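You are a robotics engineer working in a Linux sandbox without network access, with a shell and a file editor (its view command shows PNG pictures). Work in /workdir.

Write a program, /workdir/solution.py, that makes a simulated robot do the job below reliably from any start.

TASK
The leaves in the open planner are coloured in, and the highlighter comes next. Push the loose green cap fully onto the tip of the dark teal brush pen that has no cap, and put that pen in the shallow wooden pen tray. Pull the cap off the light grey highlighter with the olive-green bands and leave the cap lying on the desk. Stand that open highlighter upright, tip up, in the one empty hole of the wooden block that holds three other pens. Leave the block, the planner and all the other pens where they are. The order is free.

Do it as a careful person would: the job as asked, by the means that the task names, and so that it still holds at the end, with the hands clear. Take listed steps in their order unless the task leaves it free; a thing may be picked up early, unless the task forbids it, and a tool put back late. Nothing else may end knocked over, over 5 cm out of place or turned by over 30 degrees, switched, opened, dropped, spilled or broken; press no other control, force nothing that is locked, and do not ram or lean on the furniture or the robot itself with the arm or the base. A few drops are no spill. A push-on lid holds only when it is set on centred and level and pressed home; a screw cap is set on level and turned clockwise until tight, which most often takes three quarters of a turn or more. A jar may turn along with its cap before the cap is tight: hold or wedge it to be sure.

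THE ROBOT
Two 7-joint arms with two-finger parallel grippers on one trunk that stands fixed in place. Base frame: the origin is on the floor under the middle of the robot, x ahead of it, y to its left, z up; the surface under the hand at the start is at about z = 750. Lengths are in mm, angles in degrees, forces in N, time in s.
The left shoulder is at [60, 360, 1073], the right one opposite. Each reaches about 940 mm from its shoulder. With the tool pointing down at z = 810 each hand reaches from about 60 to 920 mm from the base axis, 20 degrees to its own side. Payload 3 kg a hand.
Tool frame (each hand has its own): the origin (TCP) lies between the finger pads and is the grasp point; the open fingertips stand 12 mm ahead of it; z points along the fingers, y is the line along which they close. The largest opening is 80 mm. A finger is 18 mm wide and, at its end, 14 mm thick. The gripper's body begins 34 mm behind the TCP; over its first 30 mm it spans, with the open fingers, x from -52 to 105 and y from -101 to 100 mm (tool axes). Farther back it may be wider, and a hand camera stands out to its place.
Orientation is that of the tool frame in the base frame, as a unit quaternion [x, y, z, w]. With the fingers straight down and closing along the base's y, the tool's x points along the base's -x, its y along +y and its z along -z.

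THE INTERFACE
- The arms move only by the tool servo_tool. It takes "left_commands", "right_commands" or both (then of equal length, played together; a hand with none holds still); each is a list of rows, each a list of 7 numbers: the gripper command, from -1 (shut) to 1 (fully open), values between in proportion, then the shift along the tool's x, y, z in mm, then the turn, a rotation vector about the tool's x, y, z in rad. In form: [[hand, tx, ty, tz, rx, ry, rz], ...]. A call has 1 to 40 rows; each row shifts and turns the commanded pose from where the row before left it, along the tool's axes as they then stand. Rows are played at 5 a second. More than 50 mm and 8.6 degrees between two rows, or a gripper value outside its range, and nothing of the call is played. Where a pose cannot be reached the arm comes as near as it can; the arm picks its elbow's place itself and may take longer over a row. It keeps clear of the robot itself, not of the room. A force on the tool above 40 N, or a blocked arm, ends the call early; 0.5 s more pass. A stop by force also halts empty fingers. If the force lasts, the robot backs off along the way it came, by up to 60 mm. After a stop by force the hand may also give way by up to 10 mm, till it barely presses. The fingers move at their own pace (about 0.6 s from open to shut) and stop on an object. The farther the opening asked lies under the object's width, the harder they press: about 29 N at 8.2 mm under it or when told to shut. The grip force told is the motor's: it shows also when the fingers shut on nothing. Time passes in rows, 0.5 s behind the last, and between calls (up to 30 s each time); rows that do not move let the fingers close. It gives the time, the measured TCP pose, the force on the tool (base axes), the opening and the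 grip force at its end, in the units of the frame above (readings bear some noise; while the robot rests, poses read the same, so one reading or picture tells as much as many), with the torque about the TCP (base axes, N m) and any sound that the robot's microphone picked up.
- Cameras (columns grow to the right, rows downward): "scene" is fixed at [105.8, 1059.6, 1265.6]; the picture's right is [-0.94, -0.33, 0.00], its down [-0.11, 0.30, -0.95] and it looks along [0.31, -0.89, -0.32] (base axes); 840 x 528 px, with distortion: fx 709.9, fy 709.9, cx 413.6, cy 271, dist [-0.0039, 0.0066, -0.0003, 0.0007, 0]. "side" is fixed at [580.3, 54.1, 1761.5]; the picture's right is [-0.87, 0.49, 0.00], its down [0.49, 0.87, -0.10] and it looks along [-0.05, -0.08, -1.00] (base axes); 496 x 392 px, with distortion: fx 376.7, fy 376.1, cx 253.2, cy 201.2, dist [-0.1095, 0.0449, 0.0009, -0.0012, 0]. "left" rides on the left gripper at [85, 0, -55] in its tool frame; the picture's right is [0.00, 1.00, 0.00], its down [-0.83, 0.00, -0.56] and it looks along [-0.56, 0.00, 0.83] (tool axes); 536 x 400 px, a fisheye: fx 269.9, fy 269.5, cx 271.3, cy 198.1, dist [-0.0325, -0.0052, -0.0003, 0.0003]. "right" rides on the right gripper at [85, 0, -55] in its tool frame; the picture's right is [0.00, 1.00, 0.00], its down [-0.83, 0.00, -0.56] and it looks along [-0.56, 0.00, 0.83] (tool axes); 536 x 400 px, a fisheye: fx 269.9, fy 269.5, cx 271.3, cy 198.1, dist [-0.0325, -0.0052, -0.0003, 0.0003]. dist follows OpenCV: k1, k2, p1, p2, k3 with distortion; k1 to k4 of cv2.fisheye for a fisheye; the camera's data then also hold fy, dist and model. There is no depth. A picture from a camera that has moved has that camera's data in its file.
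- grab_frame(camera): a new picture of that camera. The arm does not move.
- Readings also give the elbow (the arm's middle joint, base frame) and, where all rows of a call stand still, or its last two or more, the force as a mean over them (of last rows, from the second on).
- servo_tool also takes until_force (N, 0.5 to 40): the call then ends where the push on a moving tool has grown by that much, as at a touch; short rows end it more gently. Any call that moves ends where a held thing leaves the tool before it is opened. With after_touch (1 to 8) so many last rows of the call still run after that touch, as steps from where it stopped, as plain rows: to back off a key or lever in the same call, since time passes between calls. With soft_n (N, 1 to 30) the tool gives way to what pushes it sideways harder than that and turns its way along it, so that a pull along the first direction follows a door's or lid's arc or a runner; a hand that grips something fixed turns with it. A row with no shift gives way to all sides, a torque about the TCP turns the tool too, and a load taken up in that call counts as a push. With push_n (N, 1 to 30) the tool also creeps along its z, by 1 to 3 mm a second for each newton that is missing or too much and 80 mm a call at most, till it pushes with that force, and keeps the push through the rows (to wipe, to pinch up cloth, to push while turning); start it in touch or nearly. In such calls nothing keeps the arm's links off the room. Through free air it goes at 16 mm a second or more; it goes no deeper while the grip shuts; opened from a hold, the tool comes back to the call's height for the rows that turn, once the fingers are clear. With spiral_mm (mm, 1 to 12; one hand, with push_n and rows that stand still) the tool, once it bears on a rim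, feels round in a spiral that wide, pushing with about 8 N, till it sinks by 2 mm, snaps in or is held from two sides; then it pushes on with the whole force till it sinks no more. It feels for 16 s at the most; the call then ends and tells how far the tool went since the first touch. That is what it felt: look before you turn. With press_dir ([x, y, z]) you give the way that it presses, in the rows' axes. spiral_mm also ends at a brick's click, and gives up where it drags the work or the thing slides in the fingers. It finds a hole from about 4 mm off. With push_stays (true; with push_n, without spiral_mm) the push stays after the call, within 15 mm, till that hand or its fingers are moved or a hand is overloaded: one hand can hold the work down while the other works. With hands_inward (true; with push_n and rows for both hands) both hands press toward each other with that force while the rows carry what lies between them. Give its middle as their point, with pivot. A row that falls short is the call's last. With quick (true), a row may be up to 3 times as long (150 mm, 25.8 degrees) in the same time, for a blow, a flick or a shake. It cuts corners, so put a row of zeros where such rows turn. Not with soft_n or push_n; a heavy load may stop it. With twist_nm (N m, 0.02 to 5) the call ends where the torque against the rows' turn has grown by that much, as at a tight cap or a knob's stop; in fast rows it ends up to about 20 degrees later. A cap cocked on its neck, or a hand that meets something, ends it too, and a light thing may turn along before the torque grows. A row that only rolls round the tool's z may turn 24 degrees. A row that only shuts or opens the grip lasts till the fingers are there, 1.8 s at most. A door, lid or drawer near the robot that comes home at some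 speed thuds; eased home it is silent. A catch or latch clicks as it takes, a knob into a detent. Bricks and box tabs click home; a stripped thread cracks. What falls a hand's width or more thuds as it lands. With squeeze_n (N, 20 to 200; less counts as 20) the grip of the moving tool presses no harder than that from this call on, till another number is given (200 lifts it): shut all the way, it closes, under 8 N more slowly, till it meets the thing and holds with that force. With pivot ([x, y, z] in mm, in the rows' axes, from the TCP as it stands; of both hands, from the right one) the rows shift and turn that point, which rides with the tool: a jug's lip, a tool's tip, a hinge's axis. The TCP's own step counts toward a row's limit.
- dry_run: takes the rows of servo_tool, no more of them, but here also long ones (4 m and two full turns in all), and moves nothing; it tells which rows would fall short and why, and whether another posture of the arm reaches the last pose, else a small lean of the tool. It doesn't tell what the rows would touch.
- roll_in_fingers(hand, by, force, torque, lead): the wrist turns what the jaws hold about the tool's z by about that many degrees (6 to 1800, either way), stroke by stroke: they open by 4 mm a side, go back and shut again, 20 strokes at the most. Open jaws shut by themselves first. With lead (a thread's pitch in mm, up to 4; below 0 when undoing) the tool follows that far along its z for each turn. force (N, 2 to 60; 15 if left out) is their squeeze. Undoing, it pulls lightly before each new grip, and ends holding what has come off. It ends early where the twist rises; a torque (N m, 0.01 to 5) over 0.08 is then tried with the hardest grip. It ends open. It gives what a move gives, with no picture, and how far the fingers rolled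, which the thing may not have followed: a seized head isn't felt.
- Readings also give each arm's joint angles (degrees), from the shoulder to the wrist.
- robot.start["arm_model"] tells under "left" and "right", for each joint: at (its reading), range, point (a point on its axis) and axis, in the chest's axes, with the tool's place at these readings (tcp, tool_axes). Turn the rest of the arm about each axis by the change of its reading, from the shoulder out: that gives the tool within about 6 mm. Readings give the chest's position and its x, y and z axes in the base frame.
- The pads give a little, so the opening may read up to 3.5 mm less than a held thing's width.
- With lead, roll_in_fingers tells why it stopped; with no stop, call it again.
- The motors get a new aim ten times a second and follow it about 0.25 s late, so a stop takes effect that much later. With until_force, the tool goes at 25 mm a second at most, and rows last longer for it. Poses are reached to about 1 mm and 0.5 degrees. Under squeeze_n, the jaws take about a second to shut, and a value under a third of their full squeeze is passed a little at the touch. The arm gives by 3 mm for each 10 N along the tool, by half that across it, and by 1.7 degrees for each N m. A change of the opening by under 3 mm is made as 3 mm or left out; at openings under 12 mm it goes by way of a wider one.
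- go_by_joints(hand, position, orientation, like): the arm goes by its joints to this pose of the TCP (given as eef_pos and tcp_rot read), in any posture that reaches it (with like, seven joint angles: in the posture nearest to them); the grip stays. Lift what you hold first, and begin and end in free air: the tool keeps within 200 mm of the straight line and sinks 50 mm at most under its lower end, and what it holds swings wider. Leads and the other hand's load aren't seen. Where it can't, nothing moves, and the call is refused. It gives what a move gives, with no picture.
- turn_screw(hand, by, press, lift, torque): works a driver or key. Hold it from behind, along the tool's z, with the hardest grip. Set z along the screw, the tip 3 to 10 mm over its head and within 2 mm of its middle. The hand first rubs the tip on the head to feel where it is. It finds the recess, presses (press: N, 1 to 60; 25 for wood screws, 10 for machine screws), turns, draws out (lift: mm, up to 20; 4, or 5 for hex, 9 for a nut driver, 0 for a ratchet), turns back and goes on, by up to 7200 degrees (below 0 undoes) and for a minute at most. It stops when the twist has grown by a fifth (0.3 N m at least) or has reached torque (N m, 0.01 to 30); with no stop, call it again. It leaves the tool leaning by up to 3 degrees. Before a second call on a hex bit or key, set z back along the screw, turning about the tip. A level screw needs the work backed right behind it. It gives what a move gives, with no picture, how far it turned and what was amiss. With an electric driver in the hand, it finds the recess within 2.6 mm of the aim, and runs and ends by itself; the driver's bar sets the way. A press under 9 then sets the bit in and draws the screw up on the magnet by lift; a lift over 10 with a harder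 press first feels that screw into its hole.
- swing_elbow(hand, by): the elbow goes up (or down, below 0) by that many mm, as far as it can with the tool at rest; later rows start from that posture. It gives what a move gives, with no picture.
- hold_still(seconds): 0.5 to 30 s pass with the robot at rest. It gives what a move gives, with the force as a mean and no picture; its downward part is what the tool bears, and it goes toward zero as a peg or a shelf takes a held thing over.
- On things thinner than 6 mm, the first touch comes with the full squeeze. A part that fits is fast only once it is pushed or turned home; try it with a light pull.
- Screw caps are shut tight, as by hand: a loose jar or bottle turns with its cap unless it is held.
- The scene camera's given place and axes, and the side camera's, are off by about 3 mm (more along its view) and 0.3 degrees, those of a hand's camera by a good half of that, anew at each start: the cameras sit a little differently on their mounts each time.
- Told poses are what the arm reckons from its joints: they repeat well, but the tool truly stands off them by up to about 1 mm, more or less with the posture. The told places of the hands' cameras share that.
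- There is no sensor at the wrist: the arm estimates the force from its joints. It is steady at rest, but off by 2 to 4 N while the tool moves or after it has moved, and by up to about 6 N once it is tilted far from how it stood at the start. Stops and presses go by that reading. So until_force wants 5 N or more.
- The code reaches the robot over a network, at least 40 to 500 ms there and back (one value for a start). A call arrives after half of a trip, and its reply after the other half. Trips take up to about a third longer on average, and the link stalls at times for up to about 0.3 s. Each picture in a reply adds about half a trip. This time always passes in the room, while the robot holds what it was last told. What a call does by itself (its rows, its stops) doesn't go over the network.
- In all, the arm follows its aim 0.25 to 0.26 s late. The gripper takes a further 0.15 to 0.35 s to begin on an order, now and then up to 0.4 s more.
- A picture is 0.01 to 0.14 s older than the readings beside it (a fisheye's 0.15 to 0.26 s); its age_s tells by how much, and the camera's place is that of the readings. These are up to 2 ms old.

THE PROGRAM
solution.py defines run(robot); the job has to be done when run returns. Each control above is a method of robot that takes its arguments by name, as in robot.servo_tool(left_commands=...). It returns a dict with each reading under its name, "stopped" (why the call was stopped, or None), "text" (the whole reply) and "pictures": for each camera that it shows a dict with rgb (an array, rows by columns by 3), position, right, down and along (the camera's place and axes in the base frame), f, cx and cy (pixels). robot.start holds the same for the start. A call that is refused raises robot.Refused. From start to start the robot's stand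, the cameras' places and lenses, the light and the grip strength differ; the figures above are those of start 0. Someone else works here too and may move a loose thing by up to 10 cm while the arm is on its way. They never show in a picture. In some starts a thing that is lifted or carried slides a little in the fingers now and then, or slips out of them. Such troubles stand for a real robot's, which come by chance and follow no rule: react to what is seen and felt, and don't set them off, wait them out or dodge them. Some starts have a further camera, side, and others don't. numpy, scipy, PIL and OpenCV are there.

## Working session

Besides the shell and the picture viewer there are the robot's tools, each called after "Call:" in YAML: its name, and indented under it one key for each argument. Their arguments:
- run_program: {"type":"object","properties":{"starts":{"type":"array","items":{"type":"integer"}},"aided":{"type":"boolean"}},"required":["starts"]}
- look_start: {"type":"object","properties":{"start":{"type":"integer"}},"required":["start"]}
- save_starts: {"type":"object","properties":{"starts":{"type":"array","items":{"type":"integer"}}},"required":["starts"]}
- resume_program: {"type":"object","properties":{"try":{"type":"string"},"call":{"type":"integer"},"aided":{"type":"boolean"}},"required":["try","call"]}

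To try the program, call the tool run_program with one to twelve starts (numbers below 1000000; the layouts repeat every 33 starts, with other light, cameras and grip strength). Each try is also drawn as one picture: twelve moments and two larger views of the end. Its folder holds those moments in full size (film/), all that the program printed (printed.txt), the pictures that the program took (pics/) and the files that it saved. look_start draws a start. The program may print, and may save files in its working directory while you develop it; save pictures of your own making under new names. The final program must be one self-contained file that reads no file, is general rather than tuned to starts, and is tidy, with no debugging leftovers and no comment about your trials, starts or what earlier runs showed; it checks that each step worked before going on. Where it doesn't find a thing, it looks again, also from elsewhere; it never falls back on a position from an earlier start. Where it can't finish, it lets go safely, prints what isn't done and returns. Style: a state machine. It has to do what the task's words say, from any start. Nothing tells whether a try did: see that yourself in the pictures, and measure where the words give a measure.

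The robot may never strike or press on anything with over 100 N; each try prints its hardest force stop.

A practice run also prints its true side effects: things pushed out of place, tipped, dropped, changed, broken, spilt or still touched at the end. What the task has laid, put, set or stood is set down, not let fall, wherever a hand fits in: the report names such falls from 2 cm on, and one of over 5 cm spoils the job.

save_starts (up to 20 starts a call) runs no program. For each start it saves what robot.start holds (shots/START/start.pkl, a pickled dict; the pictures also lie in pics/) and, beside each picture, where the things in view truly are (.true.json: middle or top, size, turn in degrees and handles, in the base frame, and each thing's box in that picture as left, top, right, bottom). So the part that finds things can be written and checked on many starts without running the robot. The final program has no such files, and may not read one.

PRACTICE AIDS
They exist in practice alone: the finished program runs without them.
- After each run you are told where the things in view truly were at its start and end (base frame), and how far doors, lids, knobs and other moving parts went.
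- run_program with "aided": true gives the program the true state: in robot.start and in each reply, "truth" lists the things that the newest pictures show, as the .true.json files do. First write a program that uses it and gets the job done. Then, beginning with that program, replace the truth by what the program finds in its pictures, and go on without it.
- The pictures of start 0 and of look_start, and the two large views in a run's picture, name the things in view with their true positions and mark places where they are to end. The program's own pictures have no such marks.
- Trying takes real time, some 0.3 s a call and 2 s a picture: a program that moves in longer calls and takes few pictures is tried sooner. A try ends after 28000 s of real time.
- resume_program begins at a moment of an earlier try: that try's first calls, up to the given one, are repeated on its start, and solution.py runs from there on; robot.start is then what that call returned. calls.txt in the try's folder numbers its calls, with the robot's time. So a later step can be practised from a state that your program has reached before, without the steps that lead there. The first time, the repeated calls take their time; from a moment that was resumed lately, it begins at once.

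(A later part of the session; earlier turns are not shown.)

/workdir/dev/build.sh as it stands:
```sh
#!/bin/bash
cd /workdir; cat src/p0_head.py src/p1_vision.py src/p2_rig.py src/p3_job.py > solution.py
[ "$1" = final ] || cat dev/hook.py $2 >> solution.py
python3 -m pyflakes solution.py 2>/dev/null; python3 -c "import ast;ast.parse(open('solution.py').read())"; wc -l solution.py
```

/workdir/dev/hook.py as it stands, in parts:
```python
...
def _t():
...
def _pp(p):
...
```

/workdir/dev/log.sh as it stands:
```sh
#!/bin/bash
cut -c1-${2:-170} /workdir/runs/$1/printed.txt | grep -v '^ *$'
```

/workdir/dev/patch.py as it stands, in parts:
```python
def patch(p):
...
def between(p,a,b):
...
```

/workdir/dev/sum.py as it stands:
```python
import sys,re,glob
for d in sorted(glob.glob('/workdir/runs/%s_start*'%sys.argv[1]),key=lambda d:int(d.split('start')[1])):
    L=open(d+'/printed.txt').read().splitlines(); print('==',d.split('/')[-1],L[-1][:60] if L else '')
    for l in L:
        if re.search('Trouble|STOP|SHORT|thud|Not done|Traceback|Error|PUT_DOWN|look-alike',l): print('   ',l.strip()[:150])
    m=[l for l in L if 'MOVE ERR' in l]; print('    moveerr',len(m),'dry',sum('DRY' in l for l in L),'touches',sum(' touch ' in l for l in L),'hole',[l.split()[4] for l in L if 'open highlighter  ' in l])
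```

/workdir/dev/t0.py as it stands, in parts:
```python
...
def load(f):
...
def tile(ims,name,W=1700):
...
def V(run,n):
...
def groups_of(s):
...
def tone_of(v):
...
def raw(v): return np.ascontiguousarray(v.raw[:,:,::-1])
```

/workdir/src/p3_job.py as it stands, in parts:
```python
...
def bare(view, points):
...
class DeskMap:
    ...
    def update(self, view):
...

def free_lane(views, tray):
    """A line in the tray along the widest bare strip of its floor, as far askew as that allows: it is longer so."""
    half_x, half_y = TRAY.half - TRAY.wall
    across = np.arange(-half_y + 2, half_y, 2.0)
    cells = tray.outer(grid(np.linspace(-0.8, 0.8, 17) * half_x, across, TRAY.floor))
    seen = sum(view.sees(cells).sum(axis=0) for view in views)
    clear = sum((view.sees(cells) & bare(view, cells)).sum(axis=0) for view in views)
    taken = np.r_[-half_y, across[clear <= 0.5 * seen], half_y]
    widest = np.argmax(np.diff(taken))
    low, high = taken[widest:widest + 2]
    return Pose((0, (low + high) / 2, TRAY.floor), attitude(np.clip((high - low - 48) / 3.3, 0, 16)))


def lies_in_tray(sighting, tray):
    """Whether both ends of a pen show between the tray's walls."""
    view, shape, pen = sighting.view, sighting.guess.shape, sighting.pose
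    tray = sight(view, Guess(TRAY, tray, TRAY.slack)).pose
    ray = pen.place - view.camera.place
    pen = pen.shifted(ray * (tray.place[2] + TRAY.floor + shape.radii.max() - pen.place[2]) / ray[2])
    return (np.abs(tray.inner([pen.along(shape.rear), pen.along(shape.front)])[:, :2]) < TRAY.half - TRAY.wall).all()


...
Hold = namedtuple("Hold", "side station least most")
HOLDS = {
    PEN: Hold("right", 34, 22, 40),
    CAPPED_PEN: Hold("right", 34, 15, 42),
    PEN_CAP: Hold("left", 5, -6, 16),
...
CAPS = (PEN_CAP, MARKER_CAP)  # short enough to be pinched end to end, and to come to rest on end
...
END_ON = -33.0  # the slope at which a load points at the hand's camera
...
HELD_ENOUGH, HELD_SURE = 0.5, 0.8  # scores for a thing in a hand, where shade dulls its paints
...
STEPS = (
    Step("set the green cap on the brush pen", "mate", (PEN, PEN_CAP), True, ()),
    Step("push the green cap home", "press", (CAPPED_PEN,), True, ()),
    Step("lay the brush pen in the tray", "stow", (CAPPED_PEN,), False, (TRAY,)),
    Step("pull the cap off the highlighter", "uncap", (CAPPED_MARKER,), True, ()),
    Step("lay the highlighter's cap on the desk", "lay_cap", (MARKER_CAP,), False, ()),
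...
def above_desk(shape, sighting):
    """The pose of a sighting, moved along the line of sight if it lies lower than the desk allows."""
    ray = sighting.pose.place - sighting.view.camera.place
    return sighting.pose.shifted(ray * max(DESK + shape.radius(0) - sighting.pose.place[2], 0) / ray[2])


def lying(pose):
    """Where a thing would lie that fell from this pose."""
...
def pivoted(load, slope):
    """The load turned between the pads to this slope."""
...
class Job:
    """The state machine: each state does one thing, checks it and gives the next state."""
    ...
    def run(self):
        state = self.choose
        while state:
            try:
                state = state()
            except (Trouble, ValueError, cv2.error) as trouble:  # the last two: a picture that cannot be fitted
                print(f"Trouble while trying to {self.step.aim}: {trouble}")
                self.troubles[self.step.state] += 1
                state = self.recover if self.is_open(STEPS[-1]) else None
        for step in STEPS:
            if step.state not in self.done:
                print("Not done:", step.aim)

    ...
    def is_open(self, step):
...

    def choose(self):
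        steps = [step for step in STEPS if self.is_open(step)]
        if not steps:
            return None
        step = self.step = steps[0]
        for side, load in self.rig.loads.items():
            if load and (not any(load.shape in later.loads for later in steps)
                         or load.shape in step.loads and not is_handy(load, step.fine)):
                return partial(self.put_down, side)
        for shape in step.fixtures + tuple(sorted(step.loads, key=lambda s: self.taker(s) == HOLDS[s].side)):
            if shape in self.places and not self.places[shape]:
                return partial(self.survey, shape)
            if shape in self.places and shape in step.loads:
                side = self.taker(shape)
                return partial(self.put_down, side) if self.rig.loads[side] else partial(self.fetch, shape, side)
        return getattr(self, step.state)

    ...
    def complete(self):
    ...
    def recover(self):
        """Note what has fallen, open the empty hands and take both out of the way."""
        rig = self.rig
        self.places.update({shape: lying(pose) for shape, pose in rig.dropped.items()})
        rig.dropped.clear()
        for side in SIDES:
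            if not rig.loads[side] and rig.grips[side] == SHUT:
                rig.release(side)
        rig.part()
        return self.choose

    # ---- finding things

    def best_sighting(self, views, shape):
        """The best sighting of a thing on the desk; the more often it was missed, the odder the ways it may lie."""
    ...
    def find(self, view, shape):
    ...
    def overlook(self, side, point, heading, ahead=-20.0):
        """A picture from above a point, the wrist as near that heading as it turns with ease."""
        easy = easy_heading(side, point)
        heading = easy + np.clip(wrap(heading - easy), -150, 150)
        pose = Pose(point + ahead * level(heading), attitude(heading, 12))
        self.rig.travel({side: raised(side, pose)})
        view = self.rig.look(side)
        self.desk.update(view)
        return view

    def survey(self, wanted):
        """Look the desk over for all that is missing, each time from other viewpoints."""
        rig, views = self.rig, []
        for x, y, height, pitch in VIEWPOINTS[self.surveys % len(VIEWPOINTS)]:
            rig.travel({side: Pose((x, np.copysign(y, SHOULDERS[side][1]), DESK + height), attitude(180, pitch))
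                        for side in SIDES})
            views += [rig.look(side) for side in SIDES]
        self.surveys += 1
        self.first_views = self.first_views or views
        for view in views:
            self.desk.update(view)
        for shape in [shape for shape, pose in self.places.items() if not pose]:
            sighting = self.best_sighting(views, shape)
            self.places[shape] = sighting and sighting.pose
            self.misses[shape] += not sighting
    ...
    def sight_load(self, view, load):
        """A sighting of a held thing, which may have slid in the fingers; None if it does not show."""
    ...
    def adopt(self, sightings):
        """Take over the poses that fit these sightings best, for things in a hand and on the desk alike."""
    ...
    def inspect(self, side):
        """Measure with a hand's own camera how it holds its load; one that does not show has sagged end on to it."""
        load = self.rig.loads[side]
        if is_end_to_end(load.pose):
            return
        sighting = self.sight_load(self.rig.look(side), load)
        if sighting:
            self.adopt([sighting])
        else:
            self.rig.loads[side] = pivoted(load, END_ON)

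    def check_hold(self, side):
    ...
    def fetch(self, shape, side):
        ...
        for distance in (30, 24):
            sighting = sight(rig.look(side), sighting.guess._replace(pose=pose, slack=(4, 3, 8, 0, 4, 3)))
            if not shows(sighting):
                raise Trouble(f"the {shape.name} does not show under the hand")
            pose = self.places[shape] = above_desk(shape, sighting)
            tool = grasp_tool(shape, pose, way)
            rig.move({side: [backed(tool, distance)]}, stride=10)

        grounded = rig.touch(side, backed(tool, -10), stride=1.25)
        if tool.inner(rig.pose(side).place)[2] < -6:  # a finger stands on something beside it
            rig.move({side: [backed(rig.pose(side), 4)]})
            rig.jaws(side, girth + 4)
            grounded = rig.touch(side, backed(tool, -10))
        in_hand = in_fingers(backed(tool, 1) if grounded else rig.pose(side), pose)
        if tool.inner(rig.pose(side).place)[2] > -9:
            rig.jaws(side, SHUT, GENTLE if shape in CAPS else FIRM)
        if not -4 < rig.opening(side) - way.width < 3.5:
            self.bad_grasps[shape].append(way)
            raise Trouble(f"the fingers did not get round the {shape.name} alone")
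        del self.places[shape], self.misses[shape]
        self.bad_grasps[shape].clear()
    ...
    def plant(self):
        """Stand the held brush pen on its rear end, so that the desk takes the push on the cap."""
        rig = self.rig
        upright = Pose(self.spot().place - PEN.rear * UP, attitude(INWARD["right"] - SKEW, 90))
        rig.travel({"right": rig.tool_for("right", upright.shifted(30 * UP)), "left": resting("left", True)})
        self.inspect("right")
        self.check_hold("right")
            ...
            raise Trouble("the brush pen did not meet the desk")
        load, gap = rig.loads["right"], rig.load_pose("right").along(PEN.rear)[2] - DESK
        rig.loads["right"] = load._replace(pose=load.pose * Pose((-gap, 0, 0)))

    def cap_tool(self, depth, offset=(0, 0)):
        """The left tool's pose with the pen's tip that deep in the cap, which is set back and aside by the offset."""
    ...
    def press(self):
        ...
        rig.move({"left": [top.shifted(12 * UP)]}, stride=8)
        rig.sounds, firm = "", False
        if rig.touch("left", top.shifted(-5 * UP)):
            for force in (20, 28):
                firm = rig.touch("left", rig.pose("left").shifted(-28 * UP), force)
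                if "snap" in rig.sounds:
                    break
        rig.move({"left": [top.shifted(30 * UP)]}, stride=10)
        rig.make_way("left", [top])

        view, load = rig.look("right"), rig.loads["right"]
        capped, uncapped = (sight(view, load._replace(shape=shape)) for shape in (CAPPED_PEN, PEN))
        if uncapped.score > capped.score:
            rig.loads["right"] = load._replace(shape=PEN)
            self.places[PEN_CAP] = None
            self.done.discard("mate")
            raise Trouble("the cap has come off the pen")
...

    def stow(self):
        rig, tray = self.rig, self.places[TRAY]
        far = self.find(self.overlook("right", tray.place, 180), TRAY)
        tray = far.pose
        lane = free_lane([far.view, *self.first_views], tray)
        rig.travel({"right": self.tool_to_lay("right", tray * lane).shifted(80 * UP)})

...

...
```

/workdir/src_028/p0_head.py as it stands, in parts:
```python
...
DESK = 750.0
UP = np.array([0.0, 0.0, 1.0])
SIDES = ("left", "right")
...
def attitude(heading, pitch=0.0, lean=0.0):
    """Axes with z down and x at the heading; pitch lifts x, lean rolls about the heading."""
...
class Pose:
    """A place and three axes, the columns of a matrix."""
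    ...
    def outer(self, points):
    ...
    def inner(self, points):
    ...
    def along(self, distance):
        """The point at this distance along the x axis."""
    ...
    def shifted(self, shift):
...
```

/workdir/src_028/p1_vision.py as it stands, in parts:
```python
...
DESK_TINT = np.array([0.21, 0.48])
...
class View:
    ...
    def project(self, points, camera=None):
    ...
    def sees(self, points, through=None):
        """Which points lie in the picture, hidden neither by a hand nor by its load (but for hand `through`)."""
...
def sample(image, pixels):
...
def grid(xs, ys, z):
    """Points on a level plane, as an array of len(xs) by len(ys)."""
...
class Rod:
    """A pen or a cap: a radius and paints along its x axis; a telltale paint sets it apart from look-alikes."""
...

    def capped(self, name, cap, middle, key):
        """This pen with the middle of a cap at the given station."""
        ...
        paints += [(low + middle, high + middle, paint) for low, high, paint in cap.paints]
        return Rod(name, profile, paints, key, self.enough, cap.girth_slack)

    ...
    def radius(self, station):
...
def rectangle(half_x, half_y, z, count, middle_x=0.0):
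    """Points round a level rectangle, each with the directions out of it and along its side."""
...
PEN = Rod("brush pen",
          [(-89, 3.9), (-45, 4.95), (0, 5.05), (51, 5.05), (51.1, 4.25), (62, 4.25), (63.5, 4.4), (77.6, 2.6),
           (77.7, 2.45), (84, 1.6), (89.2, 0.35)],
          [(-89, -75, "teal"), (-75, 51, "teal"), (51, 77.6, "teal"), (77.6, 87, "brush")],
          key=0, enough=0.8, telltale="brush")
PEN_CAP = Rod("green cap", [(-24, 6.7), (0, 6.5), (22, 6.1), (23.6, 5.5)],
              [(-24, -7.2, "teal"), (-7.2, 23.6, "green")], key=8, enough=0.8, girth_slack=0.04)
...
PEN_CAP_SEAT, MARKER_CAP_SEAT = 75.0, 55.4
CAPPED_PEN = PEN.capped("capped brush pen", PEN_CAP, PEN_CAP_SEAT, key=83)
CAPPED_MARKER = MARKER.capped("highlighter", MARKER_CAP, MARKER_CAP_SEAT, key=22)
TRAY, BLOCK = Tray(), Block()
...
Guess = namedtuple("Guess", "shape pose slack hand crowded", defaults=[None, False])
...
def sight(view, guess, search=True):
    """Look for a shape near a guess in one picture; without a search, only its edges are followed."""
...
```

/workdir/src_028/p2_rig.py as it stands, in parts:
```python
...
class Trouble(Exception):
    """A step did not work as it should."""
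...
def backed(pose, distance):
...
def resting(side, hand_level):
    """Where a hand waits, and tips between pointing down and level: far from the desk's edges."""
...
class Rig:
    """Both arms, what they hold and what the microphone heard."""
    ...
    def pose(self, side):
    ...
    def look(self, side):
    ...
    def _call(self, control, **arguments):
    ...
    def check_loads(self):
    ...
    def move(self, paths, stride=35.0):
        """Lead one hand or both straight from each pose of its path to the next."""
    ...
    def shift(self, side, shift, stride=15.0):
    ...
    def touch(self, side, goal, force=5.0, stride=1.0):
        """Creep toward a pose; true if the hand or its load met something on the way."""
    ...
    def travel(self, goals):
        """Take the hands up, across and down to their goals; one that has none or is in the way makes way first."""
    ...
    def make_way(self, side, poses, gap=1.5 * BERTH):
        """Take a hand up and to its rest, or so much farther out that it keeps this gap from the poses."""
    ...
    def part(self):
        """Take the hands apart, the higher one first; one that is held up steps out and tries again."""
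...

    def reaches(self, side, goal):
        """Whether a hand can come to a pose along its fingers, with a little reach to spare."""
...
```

```bash
cd /workdir; python3 - <<'E'
exec(open('dev/patch.py').read())
rep=patch('src/p1_vision.py')
rep("""    def capped(self, name, cap, middle, key):""","""    def capped(self, name, cap, middle, key, telltale=None):""")
rep("""        return Rod(name, profile, paints, key, self.enough, cap.girth_slack)""","""        return Rod(name, profile, paints, key, self.enough, cap.girth_slack, telltale)""")
rep("""PEN_CAP, PEN_CAP_SEAT, key=83)""","""PEN_CAP, PEN_CAP_SEAT, key=83, telltale="green")""")

rep=patch('src/p2_rig.py')
rep("""    def reaches(self, side, goal):""",'''    def untwist(self, side):
        """Bring a shoulder that has wound itself up over many moves back to mid range."""
        if abs(self.reading[side + "_joint angles"][2]) > 50:
            self.shift(side, 70 * UP, stride=25)
            place, rotation, joints = (self.reading[side + key] for key in ("_eef_pos", "_tcp_rot", "_joint angles"))
            self.reading = self._call(self.robot.go_by_joints, hand=side, position=place, orientation=rotation,
                                      like=[0, 20, 0, *joints[3:]])
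            self.check_loads()

    def reaches(self, side, goal):''')

rep=patch('src/p3_job.py')
rep("""    PEN: Hold("right", 34, 22, 40),
    CAPPED_PEN: Hold("right", 34, 15, 42),""","""    PEN: Hold("right", 32, 22, 40),
    CAPPED_PEN: Hold("right", 26, 15, 41),""")
rep("""    ray = sighting.pose.place - sighting.view.camera.place
    return sighting.pose.shifted(ray * max(DESK + shape.radius(0) - sighting.pose.place[2], 0) / ray[2])
""","""    pose, eye = sighting.pose, sighting.view.camera.place
    ray = pose.along(np.clip(pose.inner(eye)[0], shape.rear, shape.front)) - eye
    return pose.shifted(ray * max(DESK + shape.radius(0) - pose.place[2], 0) / ray[2])
""")
rep(between('src/p3_job.py','def free_lane(','def lies_in_tray'),'''def free_lane(view, tray):
    """A line in the tray along the widest bare strip of its floor, as far askew as that allows: it is longer so."""
    half_x, half_y = TRAY.half - TRAY.wall
    across = np.arange(-half_y + 2, half_y, 2.0)
    cells = tray.outer(grid(np.linspace(-0.8, 0.8, 17) * half_x, across, TRAY.floor))
    seen = view.sees(cells)
    taken = np.r_[-half_y, across[(seen & bare(view, cells)).sum(axis=0) <= 0.5 * seen.sum(axis=0)], half_y]
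    widest = np.argmax(np.diff(taken))
    low, high = taken[widest:widest + 2]
    return Pose((0, (low + high) / 2, TRAY.floor), attitude(np.clip((high - low - 48) / 3.3, 0, 16)))


def is_piled(shape, pose, tray):
    """Whether a pen lies on top of those in the tray."""
    inside = tray and (np.abs(tray.inner(pose.place)[:2]) < TRAY.half).all()
    return bool(inside) and shape not in CAPS and pose.place[2] > DESK + TRAY.floor + shape.radius(0) + 3.5


''')
rep("""                state = self.recover if self.is_open(STEPS[-1]) else None
""","""                state = self.choose if state == self.recover else self.recover
""")
rep("""    def choose(self):
        steps =""","""    def choose(self):
        self.places.update({shape: lying(pose) for shape, pose in self.rig.dropped.items()})
        self.rig.dropped.clear()
        steps =""")
rep('''        """Note what has fallen, open the empty hands and take both out of the way."""
        rig = self.rig
        self.places.update({shape: lying(pose) for shape, pose in rig.dropped.items()})
        rig.dropped.clear()
''','''        """Open the empty hands, take both out of the way and ease the arms."""
        rig = self.rig
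''')
rep("""        rig.part()
        return self.choose

    # ---- finding""","""        rig.part()
        for side in SIDES:
            rig.untwist(side)
        return self.choose

    # ---- finding""")
rep("""        sighting = self.sight_load(self.rig.look(side), load)
        if sighting:
            self.adopt([sighting])
        else:
            self.rig.loads[side] = pivoted(load, END_ON)
""",'''        view = self.rig.look(side)
        sighting = self.sight_load(view, load)
        if load.shape is CAPPED_PEN:
            self.check_cap(view, load, sighting.score if sighting else HELD_ENOUGH)
        if sighting:
            self.adopt([sighting])
        else:
            self.rig.loads[side] = pivoted(load, END_ON)

    def check_cap(self, view, load, score):
        """Notice it if the bare brush pen fits a picture much better than the capped one does."""
        uncapped = self.sight_load(view, load._replace(shape=PEN))
        if uncapped and uncapped.score > score + 0.2:
            self.adopt([uncapped])
            self.places[PEN_CAP] = None
            self.done -= {"mate", "press"}
            raise Trouble("the cap has come off the pen")
''')
rep("""        grounded = rig.touch(side, backed(tool, -10), stride=1.25)
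""","""        sink = 1 + 3 * len(self.bad_grasps[shape]) if is_piled(shape, pose, self.places[TRAY]) else 10
        grounded = rig.touch(side, backed(tool, -sink), stride=1.25)
""")
rep("""            grounded = rig.touch(side, backed(tool, -10))""","""            grounded = rig.touch(side, backed(tool, -sink))""")
rep("""        rig.loads["right"] = load._replace(pose=load.pose * Pose((-gap, 0, 0)))
""","""        rig.loads["right"] = load._replace(pose=load.pose * Pose((-gap, 0, 0)))
        self.check_hold("right")
""")
rep(between('src/p3_job.py','''        rig.sounds, firm = "", False''','''    def stow'''),'''        rig.sounds, firm = "", False
        if rig.touch("left", top.shifted(-5 * UP)):
            for force in (20, 28):
                firm = rig.touch("left", rig.pose("left").shifted(-28 * UP), force)
                if "snap" in rig.sounds:
                    break
        home = "snap" in rig.sounds or firm and rig.pose("left").place[2] < top.place[2] + 3
        rig.move({"left": [top.shifted(30 * UP)]}, stride=10)
        rig.make_way("left", [top])
        self.inspect("right")
        if not home:
            raise Trouble("the cap has not gone home")
        return self.complete()

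''')
rep("""        rig, tray = self.rig, self.places[TRAY]
        far = self.find(self.overlook("right", tray.place, 180), TRAY)
        tray = far.pose
        lane = free_lane([far.view, *self.first_views], tray)
""",'''        """Look into the tray from beside it, where the pen hides nothing, and lay the pen in its free part."""
        rig = self.rig
        far = self.find(self.overlook("right", self.places[TRAY].place - (0, 165, 0), 180), TRAY)
        tray = far.pose
        lane = free_lane(far.view, tray)
''')
E
cat > dev/twist.py <<'E'


# ======================= development: begin with twisted shoulders
_init0 = Job.__init__
def _init(self, robot):
    _init0(self, robot); rig = self.rig
    rig.travel({s: resting(s, False) for s in SIDES})
    for side, like in (("right", [138, -27, -127, 115, -29, 51, 72]), ("left", [-75, 31, 62, 118, -20, 49, 0])):
        rig.shift(side, 70 * UP)
        rig.reading = robot.go_by_joints(hand=side, position=rig.reading[side + "_eef_pos"], orientation=rig.reading[side + "_tcp_rot"], like=like)
        rig.shift(side, -70 * UP)
        print("TWISTED", side, rig.reading[side + "_joint angles"], rig.reading[side + "_eef_pos"])
    self.recover()
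    print(rig.reading["text"][:600])
    for side in SIDES: print("UNTWISTED", side, rig.reading[side + "_joint angles"], rig.reading[side + "_eef_pos"])
Job.__init__ = _init
E
cat >> dev/hook.py <<'E'
_lane0 = free_lane
def free_lane(view, tray):
    l = _lane0(view, tray); print("    lane", _pp(tray * l)); return l
_untw0 = Rig.untwist
def _untw(self, side):
    j = self.reading[side + "_joint angles"]; _untw0(self, side)
    if j != self.reading[side + "_joint angles"]: print("   ", _t(), "UNTWIST", side, j, self.reading[side + "_joint angles"])
Rig.untwist = _untw
E
dev/build.sh dev dev/twist.py; awk 'length>120{print FILENAME": "FNR}' src/*.py
```

```text
1581 solution.py
```

Call:
run_program:
  starts: [3,4]
  aided: true

```text
start 3: the program crashed; ended at 17 s after 7 calls; force stops 0; side effects: none; picture: runs/030_start3/film.png
truly, at the start (base frame, mm): sage brush pen middle [818.0, -104.0, 767.0], turned 13.0 degrees; pen tray top [500.0, -150.0, 755.0], turned -90.0 degrees; olive highlighter middle [468.0, 100.0, 756.0], turned -90.0 degrees; marker stand's hole top [570.0, 256.0, 754.0], turned 90.0 degrees; blush highlighter cap middle [571.0, 230.0, 872.0], turned 180.0 degrees; sepia fineliner cap middle [571.0, 204.0, 872.0], turned 180.0 degrees; black fineliner cap middle [571.0, 178.0, 872.0], turned 180.0 degrees; brick brush pen middle [494.0, -167.0, 760.0], turned -90.0 degrees; mist brush pen middle [496.0, -147.0, 760.0], turned -90.0 degrees; brick pen cap middle [570.0, -167.0, 761.0], turned -90.0 degrees; pen tray middle [500.0, -150.0, 758.0], turned -90.0 degrees; cocoa brush pen middle [495.0, -126.0, 760.0], turned -90.0 degrees; mist pen cap middle [572.0, -147.0, 761.0], turned -90.0 degrees; cocoa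 pen cap middle [571.0, -126.0, 761.0], turned -90.0 degrees; sky brush pen middle [494.0, -106.0, 760.0], turned -90.0 degrees; sky pen cap middle [570.0, -106.0, 761.0], turned -90.0 degrees
truly, at the end (base frame, mm): sage brush pen middle [818.0, -104.0, 767.0], turned 13.0 degrees; pen tray top [500.0, -150.0, 755.0], turned -90.0 degrees; olive highlighter middle [468.0, 100.0, 756.0], turned -90.0 degrees; marker stand's hole top [570.0, 256.0, 754.0], turned 90.0 degrees; black fineliner cap middle [571.0, 178.0, 872.0], turned 180.0 degrees; sepia fineliner cap middle [571.0, 204.0, 872.0], turned 180.0 degrees; sage pen cap middle [720.0, 48.0, 767.0], turned 151.0 degrees; blush highlighter cap middle [571.0, 230.0, 872.0], turned 180.0 degrees; black fineliner middle [570.0, 178.0, 816.0], turned 180.0 degrees; left calendar page middle [777.0, 116.0, 762.0], its own corners [[659.0, 146.0, 764.0], [703.0, 16.0, 759.0], [897.0, 84.0, 759.0], [849.0, 214.0, 764.0]], 100% lying open; binder clip lever middle [751.0, 181.0, 765.0], turned to 32.9 degrees (shut 0.0, open 67.0); planner cover middle [776.0, 118.0, 757.0], turned to 177.9 degrees (shut 0.0, open 180.0); sepia fineliner middle [570.0, 204.0, 816.0], turned 180.0 degrees; bookmark ribbon middle [669.0, 11.0, 751.0], its own corners [[702.0, 16.0, 756.0], [700.0, 24.0, 756.0], [636.0, 6.0, 750.0], [639.0, -2.0, 750.0]], 100% lying open; wire binder clip middle [748.0, 192.0, 752.0], turned 107.0 degrees; blush highlighter middle [570.0, 230.0, 816.0], turned 180.0 degrees
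truly, parts that move: binder clip lever turns from 0 (shut) to 67 (open) degrees: 32.9 at the start, 32.9 to 32.9 on the way, 32.9 at the end; planner cover turns from 0 (shut) to 180 (open) degrees: 177.9 at the start, 177.9 to 177.9 on the way, 177.9 at the end
TWISTED right [135.0, -29.7, -123.1, 114.7, -31.7, 52.7, 73.7] [649.5, -279.4, 940.0]
TWISTED left [0.7, 33.6, 26.0, 94.2, -17.2, 56.0, 77.6] [690.2, 99.3, 940.1]
Traceback (most recent call last):
  File "solution.py", line 1553, in run
    job = Job(robot); _R[0] = job.rig
  File "solution.py", line 1578, in _init
    self.recover()
    ~~~~~~~~~~~~^^
  File "solution.py", line 1532, in g
    print(_t(), name.upper(), *[getattr(x, "name", x) for x in a]); return f(self, *a)
          ~~^^
  File "solution.py", line 1467, in _t
    return "%5.1f c%d" % (_R[0].reading.get("time_s", 0), _CALLS[0])
                          ^^^^^^^^^^^^^
AttributeError: 'NoneType' object has no attribute 'reading'

start 4: the program crashed; ended at 17 s after 7 calls; force stops 0; side effects: none; picture: runs/030_start4/film.png
truly, at the start (base frame, mm): sage brush pen middle [768.0, -154.0, 767.0], turned 13.0 degrees; pen tray top [450.0, -200.0, 755.0], turned -90.0 degrees; olive highlighter middle [418.0, 50.0, 756.0], turned -90.0 degrees; marker stand's hole top [520.0, 206.0, 754.0], turned 90.0 degrees; sepia fineliner cap middle [521.0, 154.0, 872.0], turned -180.0 degrees; blush highlighter cap middle [521.0, 180.0, 872.0], turned -180.0 degrees; black fineliner cap middle [521.0, 128.0, 872.0], turned -180.0 degrees; sepia fineliner middle [520.0, 154.0, 816.0], turned -180.0 degrees; blush highlighter middle [520.0, 180.0, 816.0], turned -180.0 degrees; black fineliner middle [520.0, 128.0, 816.0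], turned -180.0 degrees; marker stand middle [520.0, 167.0, 779.0], turned 90.0 degrees; sand brush pen middle [561.0, 280.0, 755.0], turned 90.0 degrees; sand pen cap middle [485.0, 280.0, 756.0], turned 90.0 degrees; binder clip lever middle [701.0, 131.0, 765.0], turned to 32.9 degrees (shut 0.0, open 67.0); ochre brush pen middle [561.0, 330.0, 755.0], turned 90.0 degrees; ochre pen cap middle [485.0, 330.0, 756.0], turned 90.0 degrees
truly, at the end (base frame, mm): sage brush pen middle [768.0, -154.0, 767.0], turned 13.0 degrees; pen tray top [450.0, -200.0, 755.0], turned -90.0 degrees; olive highlighter middle [418.0, 50.0, 756.0], turned -90.0 degrees; marker stand's hole top [520.0, 206.0, 754.0], turned 90.0 degrees; binder clip lever middle [701.0, 131.0, 765.0], turned to 32.9 degrees (shut 0.0, open 67.0); black fineliner cap middle [521.0, 128.0, 872.0], turned -180.0 degrees; left calendar page middle [727.0, 66.0, 762.0], its own corners [[609.0, 96.0, 764.0], [653.0, -34.0, 759.0], [847.0, 35.0, 759.0], [799.0, 164.0, 764.0]], 100% lying open; sepia fineliner cap middle [521.0, 154.0, 872.0], turned -180.0 degrees; planner cover middle [726.0, 68.0, 757.0], turned to 177.9 degrees (shut 0.0, open 180.0); wire binder clip middle [698.0, 142.0, 752.0], turned 107.0 degrees; rose brush pen middle [717.0, -267.0, 755.0], turned 154.0 degrees; blush highlighter cap middle [521.0, 180.0, 872.0], turned -180.0 degrees; sage pen cap middle [670.0, -1.0, 767.0], turned 151.0 degrees; black fineliner middle [520.0, 128.0, 816.0], turned -180.0 degrees; sepia fineliner middle [520.0, 154.0, 816.0], turned -180.0 degrees; rose pen cap middle [751.0, -199.0, 756.0], turned 154.0 degrees
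truly, parts that move: binder clip lever turns from 0 (shut) to 67 (open) degrees: 32.9 at the start, 32.9 to 32.9 on the way, 32.9 at the end; planner cover turns from 0 (shut) to 180 (open) degrees: 177.9 at the start, 177.9 to 177.9 on the way, 177.9 at the end
TWISTED right [134.7, -29.2, -123.1, 115.3, -31.4, 51.7, 73.6] [649.2, -280.3, 940.2]
TWISTED left [0.7, 33.6, 25.8, 94.0, -16.5, 56.3, 77.2] [690.7, 100.6, 940.4]
Traceback (most recent call last):
  File "solution.py", line 1553, in run
    job = Job(robot); _R[0] = job.rig
  File "solution.py", line 1578, in _init
    self.recover()
    ~~~~~~~~~~~~^^
  File "solution.py", line 1532, in g
    print(_t(), name.upper(), *[getattr(x, "name", x) for x in a]); return f(self, *a)
          ~~^^
  File "solution.py", line 1467, in _t
    return "%5.1f c%d" % (_R[0].reading.get("time_s", 0), _CALLS[0])
                          ^^^^^^^^^^^^^
AttributeError: 'NoneType' object has no attribute 'reading'
```

```bash
cd /workdir; sed -i 's/_init0(self, robot); rig = self.rig/_init0(self, robot); rig = _R[0] = self.rig/' dev/twist.py; dev/build.sh dev dev/twist.py
```

```text
1581 solution.py
```

Call:
run_program:
  starts: [3,4]
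  aided: true

```text
start 3: the program ran to its end; ended at 313 s after 135 calls; force stops 0; side effects: none; picture: runs/031_start3/film.png
truly, at the start (base frame, mm): sage brush pen middle [818.0, -104.0, 767.0], turned 13.0 degrees; pen tray top [500.0, -150.0, 755.0], turned -90.0 degrees; olive highlighter middle [468.0, 100.0, 756.0], turned -90.0 degrees; marker stand's hole top [570.0, 256.0, 754.0], turned 90.0 degrees; blush highlighter cap middle [571.0, 230.0, 872.0], turned 180.0 degrees; sepia fineliner cap middle [571.0, 204.0, 872.0], turned 180.0 degrees; black fineliner cap middle [571.0, 178.0, 872.0], turned 180.0 degrees; brick brush pen middle [494.0, -167.0, 760.0], turned -90.0 degrees; mist brush pen middle [496.0, -147.0, 760.0], turned -90.0 degrees; brick pen cap middle [570.0, -167.0, 761.0], turned -90.0 degrees; pen tray middle [500.0, -150.0, 758.0], turned -90.0 degrees; cocoa brush pen middle [495.0, -126.0, 760.0], turned -90.0 degrees; mist pen cap middle [572.0, -147.0, 761.0], turned -90.0 degrees; cocoa pen cap middle [571.0, -126.0, 761.0], turned -90.0 degrees; sky brush pen middle [494.0, -106.0, 760.0], turned -90.0 degrees; sky pen cap middle [570.0, -106.0, 761.0], turned -90.0 degrees
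truly, at the end (base frame, mm): sage brush pen middle [505.0, -223.0, 761.0], turned 107.0 degrees; pen tray top [500.0, -150.0, 755.0], turned -90.0 degrees; olive highlighter middle [570.0, 257.0, 816.0], turned 3.0 degrees; marker stand's hole top [570.0, 256.0, 754.0], turned 90.0 degrees; olive highlighter cap middle [646.0, -247.0, 755.0], turned -169.0 degrees; black fineliner cap middle [571.0, 178.0, 872.0], turned 180.0 degrees; sepia fineliner cap middle [571.0, 204.0, 872.0], turned 180.0 degrees; blush highlighter cap middle [571.0, 230.0, 872.0], turned 180.0 degrees; rose brush pen middle [767.0, -217.0, 755.0], turned 154.0 degrees; brick pen cap middle [570.0, -167.0, 761.0], turned -90.0 degrees; eraser middle [630.0, -420.0, 756.0], turned -70.0 degrees; mist pen cap middle [572.0, -147.0, 761.0], turned -90.0 degrees; black fineliner middle [570.0, 178.0, 816.0], turned 180.0 degrees; cocoa pen cap middle [571.0, -126.0, 761.0], turned -90.0 degrees; sepia fineliner middle [570.0, 204.0, 816.0], turned 180.0 degrees; sky pen cap middle [570.0, -106.0, 761.0], turned -90.0 degrees
truly, parts that move: binder clip lever turns from 0 (shut) to 67 (open) degrees: 32.9 at the start, 32.4 to 32.9 on the way, 32.4 at the end; planner cover turns from 0 (shut) to 180 (open) degrees: 177.9 at the start, 177.9 to 177.9 on the way, 177.9 at the end; binder clip lever turns from 0 (shut) to 67 (open) degrees: 32.9 at the start, 32.2 to 33.5 on the way, 32.2 at the end; binder clip lever turns from 0 (shut) to 68 (open) degrees: 31.4 at the start, 31.4 to 31.4 on the way, 31.4 at the end; binder clip lever turns from 0 (shut) to 68 (open) degrees: 31.4 at the start, 31.4 to 31.4 on the way, 31.4 at the end; label printer's power key slides from 0 (shut) to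 2 (open) mm: -0 at the start, -0 to -0 on the way, -0 at the end
                                                                                                                                                                                                                                                                                                                                                                                                                                                                                                                                                                                                                                                                                                                                                                                                                                                                                                                                                                                                                                                                                                                                                                                                                                                                                                                                                                                                                                                                                                                                                                                                                                                                                                                                                                                                                                                                                                                                                                                                                                                                                                                                                                                                                                                                                                                                                                                                                              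                                                                                
END 312.5 c133 {} ['lay_cap', 'mate', 'press', 'stand', 'stow', 'uncap', 'withdraw']

start 4: the program ran to its end; ended at 361 s after 152 calls; force stops 0; side effects: none; picture: runs/031_start4/film.png
truly, at the start (base frame, mm): sage brush pen middle [768.0, -154.0, 767.0], turned 13.0 degrees; pen tray top [450.0, -200.0, 755.0], turned -90.0 degrees; olive highlighter middle [418.0, 50.0, 756.0], turned -90.0 degrees; marker stand's hole top [520.0, 206.0, 754.0], turned 90.0 degrees; sepia fineliner cap middle [521.0, 154.0, 872.0], turned -180.0 degrees; blush highlighter cap middle [521.0, 180.0, 872.0], turned -180.0 degrees; black fineliner cap middle [521.0, 128.0, 872.0], turned -180.0 degrees; sepia fineliner middle [520.0, 154.0, 816.0], turned -180.0 degrees; blush highlighter middle [520.0, 180.0, 816.0], turned -180.0 degrees; black fineliner middle [520.0, 128.0, 816.0], turned -180.0 degrees; marker stand middle [520.0, 167.0, 779.0], turned 90.0 degrees; sand brush pen middle [561.0, 280.0, 755.0], turned 90.0 degrees; sand pen cap middle [485.0, 280.0, 756.0], turned 90.0 degrees; binder clip lever middle [701.0, 131.0, 765.0], turned to 32.9 degrees (shut 0.0, open 67.0); ochre brush pen middle [561.0, 330.0, 755.0], turned 90.0 degrees; ochre pen cap middle [485.0, 330.0, 756.0], turned 90.0 degrees
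truly, at the end (base frame, mm): sage brush pen middle [456.0, -271.0, 761.0], turned 106.0 degrees; pen tray top [450.0, -200.0, 755.0], turned -90.0 degrees; olive highlighter middle [521.0, 207.0, 816.0], turned 0.0 degrees; marker stand's hole top [520.0, 206.0, 754.0], turned 90.0 degrees; olive highlighter cap middle [647.0, -253.0, 755.0], turned 89.0 degrees; rose brush pen middle [717.0, -267.0, 755.0], turned 154.0 degrees; black fineliner cap middle [521.0, 128.0, 872.0], turned 180.0 degrees; sepia fineliner cap middle [521.0, 154.0, 872.0], turned 180.0 degrees; rose pen cap middle [751.0, -199.0, 756.0], turned 154.0 degrees; brick pen cap middle [520.0, -217.0, 761.0], turned -90.0 degrees; blush highlighter cap middle [521.0, 180.0, 872.0], turned 180.0 degrees; mist pen cap middle [522.0, -197.0, 761.0], turned -90.0 degrees; cocoa pen cap middle [521.0, -176.0, 761.0], turned -90.0 degrees; binder clip lever middle [702.0, 130.0, 765.0], turned to 32.2 degrees (shut 0.0, open 67.0); left calendar page middle [727.0, 66.0, 762.0], its own corners [[609.0, 96.0, 764.0], [653.0, -34.0, 759.0], [847.0, 35.0, 759.0], [799.0, 164.0, 764.0]], 100% lying open; sky pen cap middle [520.0, -156.0, 761.0], turned -90.0 degrees
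truly, parts that move: binder clip lever turns from 0 (shut) to 67 (open) degrees: 32.9 at the start, 32.2 to 32.9 on the way, 32.2 at the end; planner cover turns from 0 (shut) to 180 (open) degrees: 177.9 at the start, 177.9 to 177.9 on the way, 177.9 at the end; binder clip lever turns from 0 (shut) to 67 (open) degrees: 32.9 at the start, 32.2 to 33.1 on the way, 32.2 at the end; binder clip lever turns from 0 (shut) to 68 (open) degrees: 31.4 at the start, 31.4 to 31.4 on the way, 31.4 at the end; ink pad lid turns from 0 (shut) to 175 (open) degrees: -0 at the start, -0 to -0 on the way, -0 at the end
                                                                                                                                                                                                                                                                                                                                                                                                                                                                                                                                                                                                                                                                                                                                                                                                                                                                                                                                                                                                                                                                                                                                                                                                                                                                                                                                                                                                                                                                                                                                                                                                                                                                                                                                                                                                                                                        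                                                                                                                                                                                                                                                                                                                                                                                                                                                                                                                                                                                                                                            
END 361.2 c150 {'stand': 2} ['lay_cap', 'mate', 'press', 'stand', 'stow', 'uncap', 'withdraw']
```

```bash
cd /workdir; python3 dev/sum.py 031; dev/log.sh 031_start4 200 | grep "TWIST"; dev/log.sh 031_start4 170 | awk '/PRESS/{n=1} /FETCH highl/{exit} n'; dev/log.sh 031_start4 170 | awk '/STAND/{n=1} n' | grep -v "see  v.*open highlighter\* 0.[0-6]" | head -60
```

```text
== 031_start3 END 312.5 c133 {} ['lay_cap', 'mate', 'press', 'stand', 'sto
    moveerr 0 dry 1 touches 12 hole ['0.53/1.0']
== 031_start4 END 361.2 c150 {'stand': 2} ['lay_cap', 'mate', 'press', 'st
    Trouble while trying to stand the highlighter in the block: the wooden block is not where it was
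    Trouble while trying to stand the highlighter in the block: a call was refused: it found no way there; nothing moved
    moveerr 0 dry 0 touches 12 hole ['0.51/1.0']
TWISTED right [134.7, -29.2, -123.1, 115.3, -31.4, 51.7, 73.6] [649.2, -280.3, 940.2]
TWISTED left [0.7, 33.6, 25.8, 94.0, -16.5, 56.3, 77.2] [690.7, 100.6, 940.4]
     23.7 c7 UNTWIST right [134.7, -29.2, -123.1, 115.3, -31.4, 51.7, 73.6] [-9.8, 12.1, 18.6, 112.8, -5.1, 55.9, 56.2]
UNTWISTED left [0.7, 33.6, 25.8, 94.0, -16.5, 56.3, 77.2] [690.8, 100.6, 940.3]
UNTWISTED right [-9.8, 12.1, 18.6, 112.8, -5.1, 55.9, 56.2] [649.3, -279.9, 1010.0]
140.4 c56 PRESS
    142.3 c57 jaws left 0 0.0 31.9
    147.3 c59 touch left True at [ 639.4 -250.3  948.9] off [-0.3 -0.3  6.7]
       heard: snap
    150.9 c60 touch left True at [ 639.9 -250.6  947.8] off [ 0.5 -0.3 26.9]
    see  v18r capped brush pen* 0.86/0.6 [-31.1  -1.5  11.6] az-0 el2 o0.9 err[1.7 5.9 0.5]
    see  v18r brush pen*        0.31/0.3 [-29.8  -1.4   8. ] az0 el-9 o0.5 err[0.  2.7 1.8]
    see  v18r brush pen*        0.61/0.1 [-41.3  -1.6  15.3] az0 el-15 o0.6 err[ 3.5  9.1 -9.7]
    see  v18r brush pen*        0.26/0.4 [-19.9  -1.4   8.1] az0 el-6 o0.6 err[ 0.   2.8 11.7]
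    see  v18r brush pen*        0.31/0.3 [-30.8  -1.2   6.1] az1 el-7 o0.6 err[-0.8  1.   0.8]
    fuse capped brush pen [-30.5  -0.8   9.5] az-0 el2  err[1.2 3.7 1.1]
156.3 c63 STOW
    scan v19r pen tray          0.65/1.0 [ 448.7 -205.8  746.4] az-180 el0 o0.8
    see  v19r pen tray          0.65/1.0 [ 448.7 -205.4  745.4] az-0 el-0 o0.8
    lane [ 448.7 -273.4  750.4] az16 el-0
    see  v20r pen tray          0.81/0.8 [ 450.  -201.   744.2] az0 el-0 o0.8
    see  v20r capped brush pen* 0.89/0.6 [-30.4  -1.5   9.8] az-0 el1 o0.7 err[ 0.3 -2.  -3.6]
    fuse pen tray [ 448.1 -204.4  745.4] az-0 el-0 
    fuse capped brush pen [-28.3  -0.5  10.5] az0 el1  err[-2.  -1.6 -4.2]
    175.6 c69 touch right True at [ 425.9 -279.   767.8] off [ 0.5 -0.6  7.8]
    178.9 c71 jaws right 22 22.0 0.0
    scan v21r capped brush pen  0.92/1.0 [ 454.4 -272.8  755.1] az-164 el-1 o0.9 err[-1.6 -1.8 -5.9]
    see  v21r capped brush pen  0.92/1.0 [ 454.2 -272.9  753.6] az-164 el-2 o0.9 err[-1.8 -1.9 -7.4]
    see  v21r pen tray          0.80/1.0 [ 449.  -201.6  744.6] az0 el-0 o0.7
267.0 c110 STAND
    see  v33r wooden block      0.54/1.0 [518.4 165.8 748.2] az90 el-0 o1.0
Trouble while trying to stand the highlighter in the block: the wooden block is not where it was
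278.9 c114 RECOVER
Trouble while trying to stand the highlighter in the block: a call was refused: it found no way there; nothing moved
286.3 c117 SURVEY wooden block
    scan v35r wooden block      0.75/1.0 [517.1 161.3 749.7] az-93 el0 o0.9
    scan v36l wooden block      0.81/1.0 [518.3 164.3 749.8] az90 el0 o0.9
    scan v36l wooden block      0.73/1.0 [518.3 138.3 750.3] az90 el0 o0.8
    scan v40l wooden block      0.93/0.9 [517.7 165.5 750.6] az90 el0 o0.9
    scan v40l wooden block      0.77/0.9 [517.8 165.1 750.4] az-90 el-0 o0.8
304.1 c129 STAND
    scan v42r wooden block      0.91/1.0 [518.1 165.4 748.7] az90 el-0 o1.0
    scan v42r wooden block      0.78/1.0 [517.  139.7 749.8] az90 el-0 o0.8
    see  v42r wooden block      0.91/1.0 [517.8 165.2 749.1] az90 el-0 o0.9
    see  v43l open highlighter* 0.81/0.4 [-17.6  -2.2   4. ] az0 el0 o0.8 err[1.9 2.7 2.7]
    fuse open highlighter [-17.8  -0.9   3.8] az-0 el0  err[0.6 2.8 2.5]
    see  v45r wooden block      0.90/1.0 [519.  165.7 747.3] az90 el-0 o1.0
    see  v44l open highlighter* 0.85/0.4 [-16.2  -2.    3.1] az-0 el0 o0.8 err[2.1 4.  4.5]
    see  v45r open highlighter* 0.77/0.7 [-24.9  -2.7   6.9] az0 el0 o0.9 err[ 2.9  0.1 -4.1]
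    see  v45r open highlighter* 0.77/0.7 [-24.7  -2.4   7. ] az0 el0 o0.9 err[ 2.6 -0.  -3.9]
    see  v45r open highlighter* 0.77/0.7 [-24.8  -2.6   6.9] az0 el0 o0.9 err[ 2.8  0.  -4.1]
    see  v45r open highlighter* 0.77/0.7 [-25.2  -3.3   6.6] az-0 el0 o0.9 err[ 3.4  0.3 -4.4]
    fuse wooden block [521.  169.1 749.1] az90 el-0 
    fuse open highlighter [-20.2  -1.2   5.5] az-0 el0  err[1.3 1.5 0.6]
    see  v47r wooden block      0.87/1.0 [519.  165.8 747.5] az90 el-0 o1.0
    see  v46l open highlighter* 0.73/0.5 [-21.2  -2.2   5.7] az0 el2 o0.7 err[ 2.7  1.  -1.3]
    see  v47r open highlighter* 0.77/0.8 [-24.6  -1.7   7.7] az0 el0 o0.9 err[ 2.2 -1.1 -4.7]
    see  v47r open highlighter* 0.79/0.7 [-25.6  -2.8   7.2] az0 el0 o0.9 err[ 3.3 -0.6 -5.7]
    see  v47r open highlighter* 0.80/0.7 [-26.4  -3.7   6.8] az0 el0 o0.9 err[ 4.2 -0.2 -6.5]
    fuse wooden block [521.5 169.7 749.1] az90 el-0 
    fuse open highlighter [-20.1  -1.3   5.2] az-0 el0  err[ 1.9  1.4 -0.2]
    see  v46l wooden block      0.92/0.1 [521.9 169.7 749. ] az90 el-0 o1.0
    fuse wooden block [521.4 169.7 749.1] az90 el-0 
    fuse open highlighter [-20.3  -1.4   5.1] az-0 el0  err[ 1.9  1.5 -0.3]
    341.2 c144 touch left False at [520.2 213.7 881.9] off [ 0.2 -0.4 -0.9]
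    348.5 c145 touch left True at [520.4 213.9 836.4] off [ 0.4 -0.1  5.6]
    350.2 c146 jaws left 23 22.8 0.1
    see  v48r open highlighter  0.51/1.0 [524.2 206.8 811.3] az-157 el88 o1.0 err[ 3.2 -0.2 -4.7]
352.4 c148 WITHDRAW
END 361.2 c150 {'stand': 2} ['lay_cap', 'mate', 'press', 'stand', 'stow', 'uncap', 'withdraw']
```

```bash
cd /workdir; dev/log.sh 031_start3 170 | grep -A8 STOW | grep "tray\|lane"; python3 - <<'E'
exec(open('dev/t0.py').read())
vs=[V('031_start4',n) for n in (19,33,42)]
tile([raw(v) for v in vs],'a')
for v in vs[1:]:
    s=sight(v,Guess(BLOCK,Pose((519,166,749),attitude(90)),BLOCK.slack)); print(s.score,groups_of(s))
    logs=np.log(v.rgb+4); tone=np.dstack([-np.diff(logs,axis=2),logs.mean(axis=2)]); glare=v.rgb[...,0]>247
    desk=(np.abs(tone[...,:2]-DESK_TINT)<(0.17,0.25)).all(axis=2)&(tone[...,2]>4)&~glare
    print(desk.mean(),np.median(tone[desk],axis=0),glare.mean())
    P=s.pose.outer(rectangle(*(BLOCK.half - 5), BLOCK.top, 6)[0]); print(np.median(sample(tone_of(v),v.project(P)[None])[0],axis=0), np.median(sample(v.rgb,v.project(P)[None])[0],axis=0))
for n in (32,33,34,35): print(n,pickle.load(open(f'runs/031_start4/v{n}.pkl','rb'))['state']['right_joint angles'],pickle.load(open(f'runs/031_start4/v{n}.pkl','rb'))['state']['left_joint angles'])
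E
sed -n 114,121p runs/031_start4/calls.txt | cut -c1-250
```

```text
    scan v19r pen tray          0.69/1.0 [ 496.9 -153.7  748.7] az0 el-0 o0.8
    scan v19r pen tray          0.69/1.0 [ 496.9 -153.7  748.6] az-180 el0 o0.8
    see  v19r pen tray          0.69/1.0 [ 496.9 -153.7  748.6] az-180 el0 o0.8
    lane [ 497.  -221.7  753.6] az-164 el0
    see  v20r pen tray          0.80/0.8 [ 497.9 -149.4  747.5] az-180 el0 o0.8
    fuse pen tray [ 496.3 -153.3  748.6] az180 el0 
0.1373834442799585 dar+0.00 dar+0.00 pal+0.00 thi+0.00 tea-0.00 edg+0.28 edg+0.12 pal+0.00 woo+0.98
0.25632462686567165 [0.29 0.39 4.97] 0.4825046641791045
[ 0.28  0.62 -0.01] [214.23 149.22  83.67]
0.20305155273294595 dar+0.00 dar+0.00 pal+0.17 thi+0.00 tea-0.00 edg+0.33 edg+0.15 pal+0.12 woo+0.99
0.3513152985074627 [0.33 0.51 4.94] 0.34173973880597014
[ 0.23  0.49 -0.02] [202.5  141.12  80.49]
32 [-4.4, 26.5, 16.4, 100.9, -5.6, 65.8, 13.7] [-41.7, 53.3, 60.4, 103.9, 60.5, 55.6, 49.7]
33 [32.2, 13.2, 23.8, 125.1, -52.0, 24.6, 73.6] [-62.9, 45.6, 57.6, 112.4, 53.8, 73.4, 49.3]
34 [4.5, 2.1, 23.3, 129.7, 9.3, 66.7, 22.9] [-14.9, 2.4, 42.7, 129.9, 8.4, 66.3, 23.6]
35 [4.5, 2.1, 23.3, 129.7, 9.3, 66.7, 22.9] [-14.9, 2.4, 42.7, 129.9, 8.4, 66.3, 23.6]
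114 274.4 s servo_tool
115 278.9 s servo_tool
116 279.2 s grab_frame
117 284.6 s servo_tool
118 286.3 s servo_tool
119 293.5 s servo_tool
120 293.7 s grab_frame
121 294.1 s grab_frame
```

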